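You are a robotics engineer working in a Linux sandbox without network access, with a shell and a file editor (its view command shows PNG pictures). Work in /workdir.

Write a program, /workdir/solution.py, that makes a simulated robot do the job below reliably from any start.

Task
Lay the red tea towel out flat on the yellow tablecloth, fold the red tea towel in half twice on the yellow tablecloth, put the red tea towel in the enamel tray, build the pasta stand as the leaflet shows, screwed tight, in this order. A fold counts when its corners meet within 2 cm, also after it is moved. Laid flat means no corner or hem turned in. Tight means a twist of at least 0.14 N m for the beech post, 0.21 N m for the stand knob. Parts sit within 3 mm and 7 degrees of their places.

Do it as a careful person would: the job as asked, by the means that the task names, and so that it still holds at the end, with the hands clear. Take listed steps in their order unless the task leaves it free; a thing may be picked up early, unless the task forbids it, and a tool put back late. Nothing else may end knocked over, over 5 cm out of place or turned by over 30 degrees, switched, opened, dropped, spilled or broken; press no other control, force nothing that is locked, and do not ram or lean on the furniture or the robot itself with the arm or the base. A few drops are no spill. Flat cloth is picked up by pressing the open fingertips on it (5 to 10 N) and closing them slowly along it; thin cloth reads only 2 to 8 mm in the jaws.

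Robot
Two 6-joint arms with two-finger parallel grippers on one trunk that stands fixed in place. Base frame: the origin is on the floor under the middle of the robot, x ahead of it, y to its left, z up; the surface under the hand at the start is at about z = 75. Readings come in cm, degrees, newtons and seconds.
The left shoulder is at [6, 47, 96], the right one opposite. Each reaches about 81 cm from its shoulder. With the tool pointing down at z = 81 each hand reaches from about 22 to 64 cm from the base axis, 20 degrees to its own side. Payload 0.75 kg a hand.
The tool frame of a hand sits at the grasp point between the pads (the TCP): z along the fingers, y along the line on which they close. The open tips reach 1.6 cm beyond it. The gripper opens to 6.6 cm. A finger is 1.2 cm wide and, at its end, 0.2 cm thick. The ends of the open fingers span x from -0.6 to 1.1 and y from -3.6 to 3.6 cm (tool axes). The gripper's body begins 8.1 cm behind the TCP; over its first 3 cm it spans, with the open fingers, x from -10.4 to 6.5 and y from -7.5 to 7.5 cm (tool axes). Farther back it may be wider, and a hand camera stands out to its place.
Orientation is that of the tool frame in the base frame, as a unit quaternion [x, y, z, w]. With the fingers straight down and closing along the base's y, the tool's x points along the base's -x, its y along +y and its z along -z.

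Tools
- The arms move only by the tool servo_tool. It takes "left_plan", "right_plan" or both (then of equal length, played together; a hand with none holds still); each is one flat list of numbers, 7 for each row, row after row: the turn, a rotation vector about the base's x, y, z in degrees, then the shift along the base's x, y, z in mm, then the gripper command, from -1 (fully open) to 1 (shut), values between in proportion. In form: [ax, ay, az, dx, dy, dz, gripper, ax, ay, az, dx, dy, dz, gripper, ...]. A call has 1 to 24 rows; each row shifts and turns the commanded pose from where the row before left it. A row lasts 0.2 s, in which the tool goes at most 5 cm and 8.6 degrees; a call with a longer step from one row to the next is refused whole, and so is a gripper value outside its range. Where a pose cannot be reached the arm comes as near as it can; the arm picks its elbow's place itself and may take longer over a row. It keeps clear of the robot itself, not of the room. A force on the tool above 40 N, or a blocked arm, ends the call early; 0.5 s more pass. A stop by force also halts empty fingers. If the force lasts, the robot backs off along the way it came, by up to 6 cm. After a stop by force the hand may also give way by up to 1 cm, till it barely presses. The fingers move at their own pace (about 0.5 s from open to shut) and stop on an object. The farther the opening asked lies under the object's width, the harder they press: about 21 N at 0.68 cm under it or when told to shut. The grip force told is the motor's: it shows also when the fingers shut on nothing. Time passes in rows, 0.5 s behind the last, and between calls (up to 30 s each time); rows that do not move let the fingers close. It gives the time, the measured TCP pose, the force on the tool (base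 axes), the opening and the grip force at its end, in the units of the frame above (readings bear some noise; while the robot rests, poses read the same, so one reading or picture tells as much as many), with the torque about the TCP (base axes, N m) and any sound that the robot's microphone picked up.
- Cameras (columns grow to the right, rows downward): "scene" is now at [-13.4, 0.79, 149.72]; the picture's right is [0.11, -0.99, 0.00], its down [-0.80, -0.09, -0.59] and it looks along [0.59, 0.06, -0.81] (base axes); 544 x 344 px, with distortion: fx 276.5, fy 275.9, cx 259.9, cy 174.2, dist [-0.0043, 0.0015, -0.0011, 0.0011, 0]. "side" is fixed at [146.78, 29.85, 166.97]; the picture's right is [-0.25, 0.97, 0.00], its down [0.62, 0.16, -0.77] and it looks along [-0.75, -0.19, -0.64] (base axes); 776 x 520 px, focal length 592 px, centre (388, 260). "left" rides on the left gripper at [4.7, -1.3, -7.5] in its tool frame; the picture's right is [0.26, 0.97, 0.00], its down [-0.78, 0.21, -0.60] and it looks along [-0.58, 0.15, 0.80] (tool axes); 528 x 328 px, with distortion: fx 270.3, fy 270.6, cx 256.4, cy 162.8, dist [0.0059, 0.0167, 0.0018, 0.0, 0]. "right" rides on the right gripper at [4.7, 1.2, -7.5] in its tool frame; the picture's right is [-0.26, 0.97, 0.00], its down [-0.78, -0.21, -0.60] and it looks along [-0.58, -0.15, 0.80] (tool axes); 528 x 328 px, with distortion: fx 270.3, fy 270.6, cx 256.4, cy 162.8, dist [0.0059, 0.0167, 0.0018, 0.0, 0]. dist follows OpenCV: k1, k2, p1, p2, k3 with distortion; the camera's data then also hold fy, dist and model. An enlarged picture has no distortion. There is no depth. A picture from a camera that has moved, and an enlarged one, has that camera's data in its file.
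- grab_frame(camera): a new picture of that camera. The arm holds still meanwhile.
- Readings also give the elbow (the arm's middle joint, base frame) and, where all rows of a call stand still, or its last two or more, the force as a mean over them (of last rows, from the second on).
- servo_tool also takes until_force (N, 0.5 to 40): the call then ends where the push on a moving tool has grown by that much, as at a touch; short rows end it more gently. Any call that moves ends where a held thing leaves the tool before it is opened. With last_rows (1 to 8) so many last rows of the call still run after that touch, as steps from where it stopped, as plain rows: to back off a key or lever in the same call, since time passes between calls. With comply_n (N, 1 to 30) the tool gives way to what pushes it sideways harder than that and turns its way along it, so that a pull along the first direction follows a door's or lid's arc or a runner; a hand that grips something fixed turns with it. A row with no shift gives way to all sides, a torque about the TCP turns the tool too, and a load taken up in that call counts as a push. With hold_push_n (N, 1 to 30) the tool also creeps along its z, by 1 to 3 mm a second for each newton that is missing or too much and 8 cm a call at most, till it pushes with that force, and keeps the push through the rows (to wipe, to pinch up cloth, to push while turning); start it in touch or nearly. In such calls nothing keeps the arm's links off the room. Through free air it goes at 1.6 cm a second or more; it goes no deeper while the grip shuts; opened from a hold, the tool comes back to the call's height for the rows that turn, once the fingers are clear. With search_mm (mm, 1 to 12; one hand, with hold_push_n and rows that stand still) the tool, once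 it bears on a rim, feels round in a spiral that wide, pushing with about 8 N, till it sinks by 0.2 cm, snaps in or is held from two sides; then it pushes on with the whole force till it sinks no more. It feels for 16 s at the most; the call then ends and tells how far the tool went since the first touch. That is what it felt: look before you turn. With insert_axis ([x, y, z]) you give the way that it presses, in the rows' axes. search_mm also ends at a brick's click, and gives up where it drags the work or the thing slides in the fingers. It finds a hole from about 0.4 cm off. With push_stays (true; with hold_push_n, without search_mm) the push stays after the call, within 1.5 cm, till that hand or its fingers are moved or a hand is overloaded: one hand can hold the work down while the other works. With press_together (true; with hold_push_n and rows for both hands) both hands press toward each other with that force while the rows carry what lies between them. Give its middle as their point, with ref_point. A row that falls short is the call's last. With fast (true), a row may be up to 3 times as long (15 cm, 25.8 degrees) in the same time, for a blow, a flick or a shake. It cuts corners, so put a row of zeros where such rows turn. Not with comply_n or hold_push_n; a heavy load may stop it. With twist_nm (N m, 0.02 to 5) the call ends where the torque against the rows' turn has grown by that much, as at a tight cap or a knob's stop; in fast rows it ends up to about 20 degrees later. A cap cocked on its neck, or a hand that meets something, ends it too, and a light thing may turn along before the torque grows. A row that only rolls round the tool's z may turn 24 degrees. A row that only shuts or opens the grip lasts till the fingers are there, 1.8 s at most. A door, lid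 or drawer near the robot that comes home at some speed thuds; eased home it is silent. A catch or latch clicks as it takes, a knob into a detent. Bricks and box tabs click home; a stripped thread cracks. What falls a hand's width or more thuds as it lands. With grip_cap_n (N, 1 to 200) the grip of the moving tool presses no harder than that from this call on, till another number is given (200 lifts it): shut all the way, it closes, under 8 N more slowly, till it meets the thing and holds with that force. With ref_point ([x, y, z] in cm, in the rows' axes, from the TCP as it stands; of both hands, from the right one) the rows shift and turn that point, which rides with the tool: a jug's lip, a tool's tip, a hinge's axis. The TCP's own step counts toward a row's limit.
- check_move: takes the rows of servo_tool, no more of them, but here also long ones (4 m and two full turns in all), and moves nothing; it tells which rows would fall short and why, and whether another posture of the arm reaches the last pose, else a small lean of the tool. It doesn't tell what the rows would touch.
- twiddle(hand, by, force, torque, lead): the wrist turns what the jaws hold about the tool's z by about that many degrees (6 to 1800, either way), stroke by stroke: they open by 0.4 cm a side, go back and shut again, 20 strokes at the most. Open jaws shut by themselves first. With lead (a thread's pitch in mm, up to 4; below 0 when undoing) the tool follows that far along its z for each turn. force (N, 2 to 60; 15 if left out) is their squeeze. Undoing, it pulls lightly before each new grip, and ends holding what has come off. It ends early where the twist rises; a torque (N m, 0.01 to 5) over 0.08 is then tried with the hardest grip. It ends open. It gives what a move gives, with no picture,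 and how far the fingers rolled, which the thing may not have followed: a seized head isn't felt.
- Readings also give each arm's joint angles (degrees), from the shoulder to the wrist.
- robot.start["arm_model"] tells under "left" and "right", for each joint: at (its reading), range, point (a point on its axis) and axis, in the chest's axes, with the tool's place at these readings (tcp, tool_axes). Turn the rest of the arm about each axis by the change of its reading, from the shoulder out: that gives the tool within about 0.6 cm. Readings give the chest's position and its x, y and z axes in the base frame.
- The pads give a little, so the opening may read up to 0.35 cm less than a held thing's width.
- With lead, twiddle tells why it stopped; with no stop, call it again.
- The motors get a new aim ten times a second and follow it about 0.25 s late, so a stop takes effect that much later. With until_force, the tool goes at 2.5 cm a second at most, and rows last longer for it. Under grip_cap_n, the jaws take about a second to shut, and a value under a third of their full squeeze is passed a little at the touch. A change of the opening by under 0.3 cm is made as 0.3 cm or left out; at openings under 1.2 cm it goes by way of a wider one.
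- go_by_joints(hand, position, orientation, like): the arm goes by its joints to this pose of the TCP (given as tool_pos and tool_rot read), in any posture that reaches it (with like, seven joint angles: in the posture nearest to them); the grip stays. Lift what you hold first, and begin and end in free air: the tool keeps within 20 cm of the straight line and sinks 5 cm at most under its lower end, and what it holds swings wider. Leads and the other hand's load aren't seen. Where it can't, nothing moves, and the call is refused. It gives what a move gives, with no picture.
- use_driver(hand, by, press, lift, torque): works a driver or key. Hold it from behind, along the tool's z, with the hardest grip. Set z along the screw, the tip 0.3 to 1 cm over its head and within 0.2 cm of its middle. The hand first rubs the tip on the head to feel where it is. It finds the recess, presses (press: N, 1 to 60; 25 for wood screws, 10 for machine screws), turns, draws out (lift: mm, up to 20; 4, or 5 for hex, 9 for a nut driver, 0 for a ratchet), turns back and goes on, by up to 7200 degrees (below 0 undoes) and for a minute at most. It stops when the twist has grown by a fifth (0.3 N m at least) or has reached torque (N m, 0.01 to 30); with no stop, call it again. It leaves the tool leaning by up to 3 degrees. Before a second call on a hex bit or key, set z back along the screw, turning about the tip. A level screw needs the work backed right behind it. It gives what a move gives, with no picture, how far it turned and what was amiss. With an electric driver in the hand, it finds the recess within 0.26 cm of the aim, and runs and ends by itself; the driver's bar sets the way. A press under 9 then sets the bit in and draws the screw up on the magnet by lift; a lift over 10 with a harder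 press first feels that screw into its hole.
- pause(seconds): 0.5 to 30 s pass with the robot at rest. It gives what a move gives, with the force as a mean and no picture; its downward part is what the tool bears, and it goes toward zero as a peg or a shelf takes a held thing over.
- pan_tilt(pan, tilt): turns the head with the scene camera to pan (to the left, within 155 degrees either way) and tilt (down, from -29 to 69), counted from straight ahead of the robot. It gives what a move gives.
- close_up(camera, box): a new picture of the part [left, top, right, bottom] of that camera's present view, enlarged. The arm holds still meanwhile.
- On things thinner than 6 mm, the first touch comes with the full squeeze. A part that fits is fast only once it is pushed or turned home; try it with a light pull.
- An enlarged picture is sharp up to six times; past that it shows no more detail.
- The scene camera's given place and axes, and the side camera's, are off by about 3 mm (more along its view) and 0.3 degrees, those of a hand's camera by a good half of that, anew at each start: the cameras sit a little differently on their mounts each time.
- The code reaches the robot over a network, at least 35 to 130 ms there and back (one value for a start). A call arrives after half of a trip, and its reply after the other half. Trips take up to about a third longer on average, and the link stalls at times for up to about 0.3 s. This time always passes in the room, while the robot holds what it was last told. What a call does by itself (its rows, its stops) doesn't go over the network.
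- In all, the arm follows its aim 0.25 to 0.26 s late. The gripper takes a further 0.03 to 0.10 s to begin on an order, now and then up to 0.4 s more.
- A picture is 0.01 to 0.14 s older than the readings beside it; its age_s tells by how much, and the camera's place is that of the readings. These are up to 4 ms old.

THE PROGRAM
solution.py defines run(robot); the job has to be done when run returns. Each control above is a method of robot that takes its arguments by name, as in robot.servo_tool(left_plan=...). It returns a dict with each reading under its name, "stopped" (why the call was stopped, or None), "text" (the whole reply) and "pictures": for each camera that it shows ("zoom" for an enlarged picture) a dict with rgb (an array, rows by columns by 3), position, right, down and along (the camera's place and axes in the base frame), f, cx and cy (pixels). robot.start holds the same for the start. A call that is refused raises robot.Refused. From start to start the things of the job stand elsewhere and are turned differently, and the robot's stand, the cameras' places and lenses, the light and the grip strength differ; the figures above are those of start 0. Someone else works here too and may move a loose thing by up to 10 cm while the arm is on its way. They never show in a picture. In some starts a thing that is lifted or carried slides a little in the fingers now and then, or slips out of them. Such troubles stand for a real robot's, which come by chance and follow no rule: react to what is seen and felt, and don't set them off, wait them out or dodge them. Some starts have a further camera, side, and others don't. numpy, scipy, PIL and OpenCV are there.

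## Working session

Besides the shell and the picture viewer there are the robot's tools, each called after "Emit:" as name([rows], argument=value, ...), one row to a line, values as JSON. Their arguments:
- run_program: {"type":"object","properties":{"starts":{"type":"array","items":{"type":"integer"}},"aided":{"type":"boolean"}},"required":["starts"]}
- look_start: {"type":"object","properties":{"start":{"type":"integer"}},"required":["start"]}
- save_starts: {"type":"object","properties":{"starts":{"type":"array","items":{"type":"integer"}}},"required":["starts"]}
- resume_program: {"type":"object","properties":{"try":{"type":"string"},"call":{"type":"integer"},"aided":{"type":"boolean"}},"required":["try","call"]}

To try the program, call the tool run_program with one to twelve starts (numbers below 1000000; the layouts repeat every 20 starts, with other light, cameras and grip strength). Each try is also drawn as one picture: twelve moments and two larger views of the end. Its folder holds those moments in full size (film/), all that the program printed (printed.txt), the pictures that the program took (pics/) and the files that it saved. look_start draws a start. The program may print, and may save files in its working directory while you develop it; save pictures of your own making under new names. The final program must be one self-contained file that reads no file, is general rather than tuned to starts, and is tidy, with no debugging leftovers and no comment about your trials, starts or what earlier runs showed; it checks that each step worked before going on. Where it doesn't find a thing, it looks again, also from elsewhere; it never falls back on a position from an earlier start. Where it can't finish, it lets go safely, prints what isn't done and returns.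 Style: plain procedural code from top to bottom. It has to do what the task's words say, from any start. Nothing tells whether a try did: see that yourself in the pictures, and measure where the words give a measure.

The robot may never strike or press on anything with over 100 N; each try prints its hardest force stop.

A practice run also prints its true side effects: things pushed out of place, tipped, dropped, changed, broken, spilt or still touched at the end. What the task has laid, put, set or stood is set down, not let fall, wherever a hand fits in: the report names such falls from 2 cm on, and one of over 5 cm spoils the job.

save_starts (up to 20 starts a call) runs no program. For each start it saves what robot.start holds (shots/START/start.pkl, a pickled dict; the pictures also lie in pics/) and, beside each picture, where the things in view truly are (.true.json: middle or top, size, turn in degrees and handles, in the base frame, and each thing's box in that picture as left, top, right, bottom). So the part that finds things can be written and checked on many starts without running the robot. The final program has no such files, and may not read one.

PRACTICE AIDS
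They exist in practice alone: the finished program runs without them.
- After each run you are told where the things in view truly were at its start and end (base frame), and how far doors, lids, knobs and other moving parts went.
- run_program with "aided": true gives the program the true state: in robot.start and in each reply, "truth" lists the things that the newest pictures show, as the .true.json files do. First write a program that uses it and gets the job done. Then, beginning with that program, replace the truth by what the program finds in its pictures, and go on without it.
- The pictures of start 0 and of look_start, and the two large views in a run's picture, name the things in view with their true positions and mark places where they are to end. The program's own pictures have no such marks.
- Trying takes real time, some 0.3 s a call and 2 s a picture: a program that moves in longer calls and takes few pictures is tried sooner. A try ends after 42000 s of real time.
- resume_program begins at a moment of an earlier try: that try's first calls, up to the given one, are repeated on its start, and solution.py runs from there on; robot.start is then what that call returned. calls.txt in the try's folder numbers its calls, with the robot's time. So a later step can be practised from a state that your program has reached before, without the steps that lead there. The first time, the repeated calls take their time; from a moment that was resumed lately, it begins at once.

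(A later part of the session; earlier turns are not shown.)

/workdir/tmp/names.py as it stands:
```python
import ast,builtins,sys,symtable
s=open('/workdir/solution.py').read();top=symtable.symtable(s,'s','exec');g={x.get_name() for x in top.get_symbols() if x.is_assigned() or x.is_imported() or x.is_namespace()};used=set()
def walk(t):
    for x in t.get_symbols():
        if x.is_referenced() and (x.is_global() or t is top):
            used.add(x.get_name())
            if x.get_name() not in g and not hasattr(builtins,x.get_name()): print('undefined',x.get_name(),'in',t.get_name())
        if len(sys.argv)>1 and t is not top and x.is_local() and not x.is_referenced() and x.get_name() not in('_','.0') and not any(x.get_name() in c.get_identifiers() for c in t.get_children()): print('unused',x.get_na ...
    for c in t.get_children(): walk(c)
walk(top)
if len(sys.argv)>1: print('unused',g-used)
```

```bash
cd /workdir && cat src/stand.py
```

```text
# ---------------------------------------------------------------- handling the parts

WIDTH = dict(foot=0.8, post=2.2, hub=2 * FACE, washer=2.6, knob=3.0, rod=1.0)  # between the fingers
BOARD = 0.9  # the height of the board on which the kit is laid out


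def lookalikes(pic):
    """The poses of lying rods that would look like the stand's post and the rods in its hub."""
    spans = [foot() + np.outer((z, z + 8), UP) for z in (3, 8, 13) if S["built"]]
    spans += [socket(hole)[0] + np.outer((0, 12), hanging(hole)[:, 2]) for hole in S["filled"]]
    return [((a + b) / 2, lying(bearing(b - a))) for a, b in (on_level(pic, project(pic, span), TABLE + USUAL["rod"]) for span in spans)]


def forget(name):
    """Gives up a place at which a part has been expected in vain."""
    S["misled"].setdefault(kind_of(name), []).append(S["parts"].pop(name))


def find(name):
    """Searches the table for a part that is not where it was, from several head positions."""
    kind = kind_of(name)
    park(*(hand for hand in HANDS if not holds(hand) or S["held"][hand][0] != "stand"), height=TABLE + 31 * bool(S["built"]))
    for pan, tilt in ((None, None), (-15, 58), (25, 58), (0, 40)):
        if pan is not None:
            point_head(pan, tilt)
        others, pics = [pose for other, pose in S["parts"].items() if kind_of(other) == kind], table_views()
        false = lookalikes(pics[0]) * (kind == "rod") + S["misled"].get(kind, []) * (pan is None)
        found = search(pics, kind, 1, others + false) or search(pics, kind, 1, false)
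        if found:
            break
    if pan is not None:
        point_head(*HEAD)
    need(found, f"the {kind} is not found")
    S["parts"] = {other: pose for other, pose in S["parts"].items() if kind_of(other) != kind or not overlap(kind, pose, found[0])}
    S["parts"][name] = found[0]
    S["strays"].add(name)


def spot(hand, name):
    """Corrects the place of a part by a picture of the hand's camera, and tells whether it is there.

    Of a part that has strayed only the scene camera's line of sight is known: it may lie on the board or beside it.
    """
    kind, (p, R), eye = kind_of(name), S["parts"][name], S["lens"]["scene"]["eye"]
    pic, lowest = look(hand, extent(kind, p, R), 3), TABLE + WIDTH[kind] / 2 * (kind in LYING)
    levels = {p[2], lowest, lowest + BOARD} if name in S["strays"] else {p[2]}
    fits, covers = [], known_shapes(name)
    for off in (0.4 * np.sqrt(k) * heading(137.5 * k) for k in range(13)):
        for start in (eye + (p - eye) * (z - eye[2]) / (p[2] - eye[2]) for z in levels):
            for turn in (0, 15, -15) if kind == "hub" else (0,):
                seen, axes, share = refine([pic], kind, start + off, rot(turn * UP) @ R, 0.8 - 0.5 * bool(off.any()), covers=covers)
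                share -= 0.15 * (kind == "rod" and not right_colour(pic, kind, seen, axes))  # its shadow has the same outline
                fits.append((share - 0.15 * norm(seen - start), share, seen, axes))
        _, share, seen, axes = max(fits, key=lambda f: f[0])
        if share > CLEAR[kind] + 0.1:
            break
    log('spot', name, seen, seen - p, rotvec(axes @ R.T), share)
    S["parts"][name] = seen, axes
    S["strays"].discard(name)
    return share > 0.8 * CLEAR[kind]


def take(hand, name, grasp, opening, within=0.1, height=11):
    """Picks a part up; grasp gives the tool's pose for the part's."""
    if name not in S["parts"]:
        find(name)
    p, R = grasp(*S["parts"][name])
    back = unit(UP * (kind_of(name) == "rod") - 2 * R[:, 2])  # the rods lie so near the robot that the hand has to come more steeply
    travel({hand: (drawn_in(hand, p + 7 * back, R), R)}, TABLE + height, opening=OPEN)
    if not spot(hand, name):
        forget(name)
        raise Failed(f"the {kind_of(name)} is not where it was")
    at, turned = S["parts"].pop(name)
    p, R = grasp(at, turned)
    move(hand, p + 3 * back, R, opening=opening)
    settle(hand, p + 3 * back, R, 0.25, tries=2)
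    if not move(hand, p, R, step=1.2)["stopped"]:
        settle(hand, p, R, within, tries=3)
        here, axes = pose(hand)
        S["held"][hand] = name, R.T @ (at - p) + axes.T @ (p - here) * (1, 0, 1), R.T @ turned
        grip(hand, 0)
        log('take', name, axes.T @ (here - p), rotvec(axes @ R.T), S["force"][hand], S["opening"][hand])
    if not holds(hand):
        release(hand)
        raise Failed(f"the fingers miss the {kind_of(name)}")


def holds(hand):
    """Whether the fingers are as far apart as the part that they should hold."""
    name = S["held"].get(hand, [""])[0]
    return bool(name) and abs(S["opening"][hand] - WIDTH.get(kind_of(name), WIDTH["knob"]) + 0.15) < 0.35


def held_pose(hand):
    (p, R), (_, at, turned) = pose(hand), S["held"][hand]
    return p + R @ at, R @ turned


def holding_at(hand, p, R):
    """The tool pose that brings the held part to p, turned as the tool is at R."""
    return p - R @ S["held"][hand][1], R


def release(hand, by=1.6):
    """Opens the fingers and draws them back."""
    S["held"].pop(hand, None)
    grip(hand, min(max(S["opening"][hand] + by, 2.5), OPEN))
    shift(hand, -5 * pose(hand)[1][:, 2], step=1.5, rest=0)


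def set_down(hand, p, R):
    """Lowers the held part till it stands at p, and lets go; returns how much higher it has come to rest."""
    name, goal = S["held"][hand][0], holding_at(hand, p, R)[0]
    reach({hand: (goal + 0.9 * UP, R)}, 0.3, 1.5)
    for _ in range(6):
        before = pose(hand)[0][2]
        shift(hand, min(goal[2] - before, -0.3) * UP, step=0.5)
        log('  down', pose(hand)[0] - goal, S["force"][hand])
        if pose(hand)[0][2] < goal[2] + 0.06 or before - 0.08 < pose(hand)[0][2] < goal[2] + 0.35 + (S["force"][hand][2] > 16):
            break
    here, turned = held_pose(hand)
    S["parts"][name] = at_height(here, p[2]), turn_onto(turned[:, 2], UP) @ turned
    release(hand)
    return here[2] - p[2]


def lay_down(p, R, length):
    """The right hand lays its long part down, ending at that pose; an arc round the part's far end levels it however it hangs in the fingers."""
    name, way = S["held"]["right"][0], unit(at_height(-R[:, 0], 0))
    arc = [(p + length * (1 - heading(a)[0]) * way + (0.3 + length * heading(a)[1]) * UP, rot(-a / 4 * R[:, 1]) @ R) for a in range(80, -1, -20)]
    travel({"right": arc[0]})
    carry({"right": arc[1:]}, 1.5)
    release("right")
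    find(name)


def outward(hand, p):
    return bearing(p - shoulder(hand))


def leaning(hand, point, R, toward, spare=2.0, grip_point=ORIGIN):
    """The tool pose with grip_point (tool axes) at point, leaning from R toward a heading as far as the reach asks."""
    for lean in range(0, 80, 2):
        axes = rot(lean * heading(toward - 90)) @ R
        if norm(point - axes @ (grip_point + 20 * UP) - shoulder(hand)) < REACH - spare:
            break
    return point - axes @ grip_point, axes


def fit_held(hand, pics, loose, swings=(0,)):
    """Corrects how the part lies in the hand by pictures of it; it may have slid, or swung round the closing line by one of swings."""
    name, (p, R), (here, axes) = S["held"][hand][0], held_pose(hand), pose(hand)
    shapes, covers, pivot, best = SHAPES[kind_of(name)], known_shapes(), here + 0.8 * axes[:, 2], (p, R, 0.0)
    for reach, swing in ((reach, swing) for reach in (0.7, 1.8) for swing in swings):
        turn = rot(swing * axes[:, 1])
        found = fit(pics, shapes, pivot + turn @ (p - pivot), turn @ R, loose, reach, covers, axes)[:3]
        best = max(best, found, key=lambda f: f[2] - 0.05 * norm(f[0] - p))
        if best[2] > CLEAR[kind_of(name)] + 0.08 * (reach < 1 and swing != swings[-1]):
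            break
    seen, R, share, _ = fit(pics, shapes, *best[:2], loose, 0.3, covers, axes)
    log('held', name, seen - foot(), 'by', axes.T @ (seen - p), 'at', axes.T @ (seen - here), 'axis', axes.T @ R[:, 2], 'tilt', angle(R[:, 2], UP), share)
    if share > 0.65 * CLEAR[kind_of(name)]:
        S["held"][hand] = name, axes.T @ (seen - here), axes.T @ R
    return share > 0.65 * CLEAR[kind_of(name)]


def see_held(hand, cameras, loose, swings):
    """Looks how the part lies in the hand, and tells whether it is seen there."""
    points = extent(kind_of(S["held"][hand][0]), *held_pose(hand))
    return holds(hand) and fit_held(hand, [look(camera, points, 1.5 + 0.2 * max(swings)) for camera in cameras], loose, swings)


def line_up(hand, p, axis, within=0.06):
    """Brings the held part to p, and its axis along axis."""
    R, at = turn_onto(held_pose(hand)[1][:, 2], axis) @ pose(hand)[1], S["held"][hand][1]
    if norm(p - R @ at - pose(hand)[0]) > 0.5:
        move(hand, p - R @ at, R, step=1.2)
    return settle(hand, p - R @ at, R, within, at, along=axis)


def roll(hand, by, step=23.5, **options):
    """Turns the tool about its own axis by the last joint alone; tells how far it went, and whether it was stopped."""
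    n, before = min(int(abs(by) / step) + 1, 24), S["q"][hand][5]
    rows = row((ORIGIN, LEVEL), (ORIGIN, rot(S["aim"][hand][:, 2] * by / n)), S["grip"][hand]) * n
    reply = call("servo_tool", **{hand + "_plan": rows}, **options)
    log('  roll', by, before - S["q"][hand][5], reply[hand + "_moment"], S["force"][hand], pose(hand)[0], rotvec(turn_onto(pose(hand)[1][:, 2], -UP)), S["opening"][hand])
    return before - S["q"][hand][5], bool(reply["stopped"])


def wind_to(hand, joint):
    """Rolls the free hand till its last joint has that angle."""
    go_to(hand, np.r_[S["q"][hand][:5], joint])


# ---------------------------------------------------------------- seeing the stand

ENTRY = dict(post=3.4, hub=24.35, washer=25.9, knob=25.9)  # the height over the table at which a part meets what it goes on
SEAT = dict(post=2.2, hub=22.2, washer=24.4, knob=24.8)  # and the height at which it ends
TIGHT = dict(post=0.14, knob=0.21)  # N m
THREAD = 0.55  # how much higher a threaded part stands before it is turned
HOLES = SEAT["hub"] + 1.1
ROD, SOCKET, DROOP = 7.25, 1.63, 1.7  # half the length of a rod, how deep it goes into the hub, and how far it then hangs
SLANT = 43  # how far the fingers lean that hold a rod


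def foot():
    return S["parts"]["foot"][0]


def stand_yaw():
    return bearing(S["parts"]["foot"][1][:, 0])


def place_stand(p, yaw):
    S["parts"]["foot"] = at_height(p, TABLE), rot(yaw * UP)


def fit_stand(pic, height, covers=(), turns=(0,), reach=0.8):
    """Where a picture shows the stand, judged at that height, its yaw, and the share of its outline found; the hub may have turned by one of turns."""
    (p, R), best = S["parts"]["foot"], None
    shapes = placed(shapes_of("foot"), -height * UP, LEVEL)
    for turn in turns:
        found = fit([pic], shapes, p + height * UP, rot(turn * UP) @ R, (0.6, 0.6, 0.2, 0.5, 0.5, 4), reach, covers)[:3]
        best = max(best or found, found, key=lambda f: f[2])
        if best[2] > 0.75:
            break
    log('   stand', pic.get('hand'), best[0] - height * UP - p, bearing(best[1][:, 0]), angle(best[1][:, 2], UP), best[2])
    return best[0] - height * UP, bearing(best[1][:, 0]), best[2]


def need_stand(seen):
    """If the stand is not seen at its place, looks for its foot round about, and has the step begin again."""
    if not seen:
        for p, _ in search([look("scene", foot(), 22)], "foot"):
            place_stand(on_level(S["lens"]["scene"], project(S["lens"]["scene"], p), TABLE), stand_yaw())
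        raise Failed("the stand is not where it was")


def spot_stand(height):
    """Corrects the place of the stand's top, which has that height, by the scene camera and then by the left hand's."""
    seen = False
    for camera, turns, reach in (("scene", (0, -9, 9, -18, 18), 1.8), ("left", (0,), 0.4)):
        p, yaw, share = fit_stand(look(camera, [foot() + 2 * UP, foot() + (height - 3) * UP], 7), height, (), turns, reach)
        if share > 0.5:
            place_stand(p, yaw)
            seen = True
    need_stand(seen)


def gauge(hand, cameras, point, margin, loose):
    """Corrects where the held part is believed to be, relative to the stand, by pictures that show both round point."""
    kind, pics = kind_of(S["held"][hand][0]), []
    for camera in cameras:
        pic = look(camera, point, margin)
        p, yaw, share = fit_stand(pic, point[2] - TABLE, placed(SHAPES[kind], *held_pose(hand)))
        if share > 0.45:
            place_stand(foot() if pics else p, yaw)
            pics.append(dict(pic, eye=pic["eye"] + foot() - p))
    swings = (0, 5, -5, 11, -11, 18, -18) if kind in LYING else (0,)
    need_stand(pics)
    need(holds(hand) and len(pics) > 1 and fit_held(hand, pics, loose, swings), f"the {kind} is not seen at the stand")


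def socket(hole):
    """The mouth of one of the hub's eight holes, and the way into it."""
    out = heading(stand_yaw() + 45 * hole)
    return foot() + HOLES * UP + FACE * out, -out


def hanging(hole):
    """The axes of a rod in its hole; its own axis points outward."""
    return lying(stand_yaw() + 45 * hole) @ rot((0, DROOP, 0))


def note_rods():
    """Lets the rods that are in the hub count as things that hide others."""
    p, R = S["parts"]["foot"]
    rods = [drum(socket(hole)[0], socket(hole)[0] + 13 * hanging(hole)[:, 2], 0.75, (0, 0), False) for hole in S["filled"]]
    S["built"] = [s for s in S["built"] if s["circles"] or s["lines"]] + placed(rods, -R.T @ p, R.T)


def turn_by_rods(pic):
    """Corrects how the stand is turned by where the picture shows the rods that are in its hub."""
    covers, yaws, shown = [s for s in placed(shapes_of("foot"), *S["parts"]["foot"]) if s["circles"] or s["lines"]], np.arange(0, 360, 1.5), []
    for yaw in yaws:
        ends = foot() + HOLES * UP + np.outer((FACE + 3, FACE + 12), (lying(yaw) @ rot((0, DROOP, 0)))[:, 2])
        _, pixels, normals = edges(pic, [drum(*ends, 0.5, (0, 0))], covers)
        aside = np.linspace(-0.7, 0.7, 15)[:, None] * pic["f"] / norm(ends[0] - pic["eye"])
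        shown.append(edge_strength(pic, pixels[:, None] + aside * normals[0], normals[:, None])[0].mean(0).max() if len(pixels) > 12 else 0.3)
    score = sum(np.roll(shown, -30 * hole) * (1 if hole in S["filled"] else -0.5) for hole in range(8))
    log('   by rods', stand_yaw(), yaws[np.argmax(score - abs(wrap(yaws - stand_yaw())) / 400)], score.max(), np.median(score))
    place_stand(foot(), yaws[np.argmax(score - abs(wrap(yaws - stand_yaw())) / 400)])


def see_rods(turned=False):
    """For each hole, how clearly the scene camera shows a rod in it, from -1 to 1, and how far that rod stands out beyond its place."""
    pic = look("scene", foot() + HOLES * UP, 17)
    p, yaw, share = fit_stand(pic, HOLES, reach=1.5, turns=(0, -9, 9, -18, 18))
    need_stand(share > 0.45)
    if turned and len(S["filled"]) > 2:
        place_stand(p, yaw)
        turn_by_rods(pic)
        p, yaw, _ = fit_stand(pic, HOLES, reach=0.5)
    place_stand(p, yaw)
    pic["eye"] = pic["eye"] + foot() - p
    covers = [s for s in placed(shapes_of("foot"), *S["parts"]["foot"]) if s["circles"] or s["lines"]]
< truncated lines 309-370 >
...)
        return p + (18.9 + back) * R[:, 2], turn_onto(UP, R[:, 2]) @ tool(way - 90)

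    travel({"left": top(9)}, TABLE + 30, opening=OPEN)
    need(see_held("right", ["left", "scene"], (0.4, 0.4, 0.4, 2, 3, 2), (0, -3, 3)), "the post is not seen in the right hand")
    move("left", *top(3), opening=4.5)
    settle("left", *top(3), 0.25, tries=2)
    move("left", *top(0), step=1.2)
    settle("left", *top(0), 0.08)
    (p, R), (here, axes) = held_pose("right"), pose("left")
    S["held"]["left"] = "post", axes.T @ (p - here), axes.T @ R
    grip("left", 0)
    if not holds("left"):
        release("left", 3)
        park("left", height=TABLE + 40)
        raise Failed("the left hand misses the post")
    release("right", 2.5)
    shift("right", -4 * heading(way), rest=0)


def pass_on(name, height, opening):
    """The right hand brings a small part to the place where the left can take it straight from above."""
    place = S["handy"]
    lean = angle(leaning("right", place + height * UP, tool(0), outward("right", place), 2.0, FINGERTIP)[1][:, 2], -UP)

    def grasp(p, R=None):
        past = 0.25 * (heading(outward("right", p)) - UP * (p[2] > TABLE + BOARD + 0.4)) * (name == "washer")  # slanted fingers hold it only past its middle
        return leaning("right", p + height * UP + past, tool(outward("right", p), lean), outward("right", p), 1.0, FINGERTIP)

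    if not holds("right"):
        take("right", name, grasp, opening)
    R = rot(wrap(outward("right", place) - outward("right", pose("right")[0])) * UP) @ pose("right")[1]
    travel({"right": holding_at("right", place + 3 * UP, R)}, TABLE + 9, 3.5)
    set_down("right", place, R)


def fetch(name):
    """The left hand takes a small part from above."""
    height, opening = dict(hub=(0.4, OPEN), washer=(0.1, 4), knob=(1.45, 4.5))[name]

    def grasp(p, R):
        yaw = outward("left", p) + 40
        yaw += wrap(bearing(R[:, 0]) - yaw, 45) * (name == "hub")
        return leaning("left", p + (height - 0.15 * (name == "washer")) * UP, tool(yaw), outward("left", p), 1.0, vec(0.2, 0, TIP))

    if name not in S["parts"] and not holds("right"):
        find(name)
    if holds("right") or apart(S["parts"][name][0], shoulder("left")) > 60:
        pass_on(name, height, opening)
    park("right")
    travel({"left": (drawn_in("left", at_height(S["parts"][name][0], TABLE + 30), tool(0)), tool(0))}, TABLE + 31)
    take("left", name, grasp, opening)


def put_on(name):
    """The left hand lowers its part onto the stand's axis, while the right hand's camera watches from the side."""
    entry, rest = ENTRY[name], SEAT[name] + THREAD * (name in ("post", "knob"))
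    loose = (0.3, 0.3, 0.3, *dict(post=(1, 1, 0), hub=(0.3, 1, 4)).get(name, ORIGIN))
    way, upright = outward("right", foot()), turn_onto(S["held"]["left"][2][:, 2], -UP)

    def seen():
        gauge("left", ("scene", "right", "left")[:2 if name == "hub" else 3], foot() + entry * UP, dict(post=7, hub=5).get(name, 4), loose)
        p, R = held_pose("left")
        return apart(p, foot()), p[2] - TABLE, angle(R[:, 2], UP)

    over = holding_at("left", foot() + (entry + 1.8) * UP, tool(40) @ upright)
    travel({"left": over}, over[0][2] + 2, 3.5)
    height, lean = (entry + 4, 30) if name == "post" else (entry + 1, 45)
    travel({"right": leaning("right", foot() + height * UP - 16 * heading(way), tool(way, lean), way)}, TABLE + 12, opening=OPEN)
    off, height, tilt = seen()
    for _ in range(5):
        for _ in range(4):
            line_up("left", foot() + (entry + 0.3) * UP, UP)
            off, height, tilt = seen()
            if off < 0.07 and tilt < 1.2:
                break
        shift("left", (max(entry - 0.6, rest - 0.1) - height) * UP, step=0.3)
        hs('down')
        off, height, tilt = seen()
        tp(name)
        if height < entry - 0.3 and off < 0.25 and tilt < 4:
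            if height > rest + 0.1:
                shift("left", (rest - 0.1 - height) * UP, step=0.4)
                hs('home')
            return
        shift("left", (entry + 0.6 - height) * UP, step=0.5)
    raise Failed(f"the {name} does not go on")


def seated(name):
    """Whether the scene camera shows a part on the stand at the height at which it belongs."""
    p = foot() + SEAT[name] * UP
    pic = look("scene", p + np.outer((-2, 3 + 20 * (name == "post")), UP), 4 + 4 * (name == "post"))
    pic["eye"] = pic["eye"] + foot() - fit_stand(pic, SEAT[name], placed(SHAPES[name], p, S["parts"]["foot"][1]), reach=1.2)[0]
    fits = [fit([pic], SHAPES[name], p + up * UP, S["parts"]["foot"][1], (0.04, 0.04, 0.4, 0.3, 0.3, 4), 0.2, known_shapes()) for up in (0, 0.5, 1)]
    at, _, found, _ = max(fits, key=lambda f: f[2])
    log('seated', name, at - p, found)
    return at[2] - p[2] < 0.3 and found > 0.5 * CLEAR[name]


def mount(name):
    """Brings a part and puts it on the stand."""
    if not holds("left"):
        fetch_post() if name == "post" else fetch(name)
    put_on(name)
    if name == "hub":
        place_stand(foot(), bearing(held_pose("left")[1][:, 0]))
    if name in ("hub", "washer"):
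        release("left")
        need(seated(name), f"the {name} is not seated")
    else:
        park("right")
    S["built"] = S["built"] + placed(SHAPES[name], SEAT[name] * UP, LEVEL)


def regrip(name, height, joint):
    """The left hand lets go of the stand's top, rolls till its last joint has that angle, and takes hold again, upright and leaning on it."""
    grip("left", WIDTH[name] + 1.6)
    wind_to("left", joint)
    for _ in range(2):
        spot_stand(height)
        R = turn_onto(pose("left")[1][:, 2], -UP) @ pose("left")[1]
        settle("left", foot() + height * UP - 0.12 * R[:, 0], R, 0.12, tries=4, along=0.8 * UP)
        bias("left", 2 * heading(outward("left", foot())) - 4 * UP)
        if grip("left", 0) > WIDTH[name] - 0.5:
            S["held"]["left"] = "stand", ORIGIN, LEVEL
            return
        release("left", 4)
    raise Failed(f"the fingers miss the {name}")


def screw(name, height, push):
    """Turns a part down its thread till it is snug; then presses the foot down and turns on slowly till the twist is well over what is asked."""
    snug, spare = False, 0.08
    for _ in range(18):
        regrip(name, height, 0 if snug else 160)
        if not snug:
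            snug = roll("left", 320, twist_nm=0.09)[1]
            continue
        call("servo_tool", left_plan=still([0] * 5), hold_push_n=push, push_stays=True)
        hs('pressed')
        tight = roll("left", 36, 1.5, twist_nm=TIGHT[name] * (1.1 + 3.5 * spare), hold_push_n=push)[1]
        text2(S["reply"])
        pushed("left", -UP)
        tp(name)
        if tight:
            return
        snug, spare = False, spare / 2
    raise Failed(f"the {name} does not get tight")


def turn_stand(by, back):
    """The left hand eases the stand off the table, moves it by back and turns it clockwise, the way that undoes nothing."""
    p = pose("left")[0]
    bias("left", 9 * UP)
    follow(lines({"left": [(p + 1.2 * UP + share * back, pose("left")[1]) for share in (0.2, 1)]}, 0.9), free=False)
    hs('lifted')
    place_stand(foot() + back, stand_yaw() - roll("left", by, 12, twist_nm=0.25)[0])
    move("left", p + back - 0.1 * UP, step=0.4, free=False)
    bias("left", -4 * UP)
    hs('lowered')


def present(hole):
    """Turns the stand till the hole faces the right arm; the left hand keeps hold of the knob, its camera beside that hole."""
    way, height = outward("right", S["site"]), SEAT["knob"] + 3.0
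    for _ in range(6):
        by, back = wrap(bearing(socket(hole)[1]) - way - 168) + 168, S["site"] - foot()
        if by > 12 or norm(back) > 2.5:
            if not holds("left") or by > S["q"]["left"][5] + 168:
                regrip("knob", height, 160)
            turn_stand(min(by, 280) * (by > 12), back * 4 / max(norm(back), 4))
        regrip("knob", height, min(wrap(S["q"]["left"][5] + way + 55 - bearing(-pose("left")[1][:, 0]) - 90) + 90, 168))
        clear = see_rods(True)[0]
        steps = max(range(-3, 5), key=lambda k: clear[(np.array(S["filled"], int) + k) % 8].sum() - 0.4 * abs(k))
        place_stand(foot(), stand_yaw() + 45 * steps)
        if abs(wrap(way - bearing(socket(hole)[1]))) < 13 and holds("left"):
            return
    raise Failed("the stand does not turn")


def rod_tip(mouth, inward):
    """How far the tip of the held rod is past the mouth, and how far beside its axis."""
    p, R = held_pose("right")
    off = p + ROD * R[:, 2] - mouth
    return off @ inward, off - (off @ inward) * inward


def aim_rod(tip, axis, **options):
    """Moves the held rod's tip to a point, and turns the rod along axis."""
    R = turn_onto(held_pose("right")[1][:, 2], axis) @ pose("right")[1]
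    move("right", *holding_at("right", tip - ROD * axis, R), **options)


def feed_rod(mouth, inward):
    """Steers the rod into the hole in short steps, so that no joint has to turn back, and tells whether it went in."""
    side, knob = np.cross(UP, inward), pose("left")[0]
    for _ in range(32):
        (depth, off), axis = rod_tip(mouth, inward), held_pose("right")[1][:, 2]
        yielded = (pose("left")[0] - knob) @ inward
        log('  feed', depth, off @ side, off[2], angle(axis, inward), S["force"]["right"] @ inward, yielded)
        if yielded > 0.1 or depth > SOCKET + 0.4 or not holds("right"):
            break
        kept, step = off if depth > -0.1 else off * (0.15, 0.15, 0.3) + 0.025 * UP, 0.7 if 0.3 < depth < SOCKET - 0.6 else 0.35
        if abs(depth) < 0.2 and norm(off) > 0.125:  # it would meet the rim
            kept, step = ORIGIN, -1.05
        by_wrist = rot(2.3 * ((kept - off) @ side) * UP) @ axis  # the wrist steers more finely than the shoulder
        aim_rod(mouth + (depth + step) * inward + kept, inward if depth < -1.4 and angle(by_wrist, inward) > 1 else by_wrist, step=0.8, rest=0)
    return depth - yielded > SOCKET - 0.7


def rod_grasp(p, R, lean=SLANT, back=3.5):
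    """The tool pose that holds a lying rod that far behind its middle."""
    axes, low = tool(bearing(R[:, 2]), lean), p[2] < TABLE + USUAL["rod"] - 0.3
    return p - back * R[:, 2] - axes @ (vec(0.35 + lean / 170, 0, 1.25) if low else vec(0.3, 0, 0.9)), axes


def take_rod(name):
    """The right hand takes a rod by its back end with slanted fingers; a stray one in whatever way keeps the hand clear of the robot and the stand."""
    p, R = S["parts"][name]
    back = np.random.uniform(1.5, 3.5) if name in S["strays"] else np.clip(p[0] - shoulder("right")[0] - 26.7, 2.2, 3.5)
    yaw = wrap(bearing(R[:, 2]) - outward("right", p), 180) + outward("right", p)
    for lean, turn in ((lean, turn) for lean in (SLANT, 20, 0) for turn in (0, 180)):
        at, axes = rod_grasp(p, lying(yaw + turn), lean, back)
        body = at + axes @ vec(6, 0, -9)
        if name not in S["strays"] or body[0] > shoulder("right")[0] + 15 and apart(at - 15 * axes[:, 2], foot()) > 19 and posture("right", at, axes) is not None:
            S["parts"][name] = p, lying(yaw + turn)
            return take("right", name, lambda p, R: rod_grasp(p, R, lean, back), 2.8, 0.15)
    forget(name)
    raise Failed("a rod lies out of reach")


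def fetch_rod(hole):
    """The right hand brings the rod that lies nearest to the stand before a hole; one that sits badly in the fingers is laid down again."""
    present(hole)
    if not holds("right"):
        rods = [name for name in S["parts"] if kind_of(name) == "rod"]
        name = min(rods, key=lambda name: (name not in S["strays"], apart(S["parts"][name][0], foot())), default="rod")
        if name not in S["parts"]:
            find(name)
        take_rod(name)
    mouth, inward = socket(hole)
    travel({"right": (mouth - (ROD + 8.4) * inward + 0.9 * UP, tool(bearing(inward), SLANT))}, TABLE + 16, 4)
    seen = see_held("right", ["scene"], (0.4, 0.1, 0.3, 0.5, 4, 0.5), (0, 8, -8, 16, -16))
    if holds("right") and not (seen and angle(held_pose("right")[1][:, 2], inward) < 16):
        shift("right", -8 * inward - 10 * UP, rest=0)
        lay_down(*rod_grasp(S["spare"] + 0.5 * UP, lying(outward("right", S["spare"]) - 28), 35), 11)
    need(holds("right"), "a rod has slipped in the fingers")


def push_rod_home(hole, out):
    """The right hand's shut fingertips push in a rod that stands out by that much."""
    (mouth, inward), axis = socket(hole), hanging(hole)[:, 2]
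    R = tool(bearing(inward), SLANT)
    end = mouth + (2 * ROD - SOCKET) * axis - R @ vec(0, 0, TIP)
    move("right", end + (out + 4) * axis, R, opening=0)
    for gap in np.linspace(out + 1.6, -0.2, 5):
        move("right", end + gap * axis, R, step=0.8, rest=0)
    shift("right", 4 * UP - 5 * inward, step=2, rest=0)


def insert_rod(hole):
    """The right hand slides a rod into a hole of the hub, which the left hand holds."""
    fetch_rod(hole)
    mouth, inward = socket(hole)
    try:
        for gap in (3.4, 1.9):
            aim_rod(mouth - gap * inward, inward, step=1.2)
            gauge("right", ("scene", "left"), mouth - 3 * inward, 7, (0.3, 0.3, 0.3, 1.5, 1.5, 1.5))
            mouth, inward = socket(hole)
        need(feed_rod(mouth, inward), "a rod does not go into the hub")
    except Failed:
        for by, step in ((-3 * inward, 1), (-14 * inward + 3 * UP, 3)):
            shift("right", by, step=step, rest=0)
        raise
    del S["held"]["right"]
    grip("right", 2.0)
    grip("right", 3.5)
    shift("right", 4.5 * UP - 7 * inward, step=2, rest=0)
    for _ in range(3):
        clear, out = (values[hole] for values in see_rods())
        tp('rod')
        need(clear > 0, "a rod has not stayed in the hub")
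        if out < 0.2:
            break
        push_rod_home(hole, out)
    S["filled"].append(hole)
    note_rods()


def build_stand():
    for name in {"foot", "hub"} - set(S["parts"]):
        find(name)
    S["spare"], S["handy"] = foot(), S["parts"]["hub"][0]  # places on the board that come free
    park()
    S["site"] = building_site()
    attempt(move_foot, tries=5)
    checkpoint('foot')
    attempt(mount, "post", tries=6)
    checkpoint('post')
    attempt(screw, "post", SEAT["post"] + 19.0, 5)
    checkpoint('tight')
    release("left")
    for name in ("hub", "washer", "knob"):
        attempt(mount, name, tries=6)
        checkpoint(name)
    attempt(screw, "knob", SEAT["knob"] + 3.25, 10)
    checkpoint('screwed')
    insert_rods()


def insert_rods():
    if not S["filled"]:
        spot_stand(HOLES)
        first = outward("right", S["site"]) + 170
        place_stand(foot(), first + (stand_yaw() - first) % 45)
    for hole in (0, 2, 4, 6, 7, 1, 3, 5):
        if hole not in S["filled"]:
            attempt(insert_rod, hole, tries=10)
            checkpoint('rod%d' % hole)
    release("left")
    park(height=TABLE + 31)
    clear, out = see_rods()
    tp('rod')
    need(clear.min() > -0.5, "a rod is missing")
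```

```bash
cd /workdir; python3 tmp/names.py | grep undefined | grep -v 'in top'; ls src/s*.py; cat src/s10.py src/s9.py
```

```text
src/s1.py
src/s10.py
src/s2.py
src/s3.py
src/s4.py
src/s5.py
src/s6.py
src/s7.py
src/s8.py
src/s9.py
src/stand.py

def run(robot):
    resume(robot); S['hs'] = ['left']
    hub = S['parts']['hub']; S['parts']['hub'] = hub[0], LEVEL
    build_stand()

def run(robot):
    resume(robot); way = outward('right', foot()); mouth, inward = socket(way); S['hs'] = ['left']
    aim_rod(mouth - 4.5 * inward, inward, step=1.2)
    insert_rod(way)
    for k, by in enumerate((90, 90, 90, 45)):
        turn_stand(by + wrap(bearing(S['parts']['foot'][1][:, 0]) - way, 45)); hold_stand(way); tp('rod'); tp('hub'); checkpoint('t%d' % k)
        fetch_rod(min((n for n in S['parts'] if 'rod' in n), key=lambda n: S['parts'][n][0][1]), way)
        insert_rod(way)
    checkpoint('r5')
```

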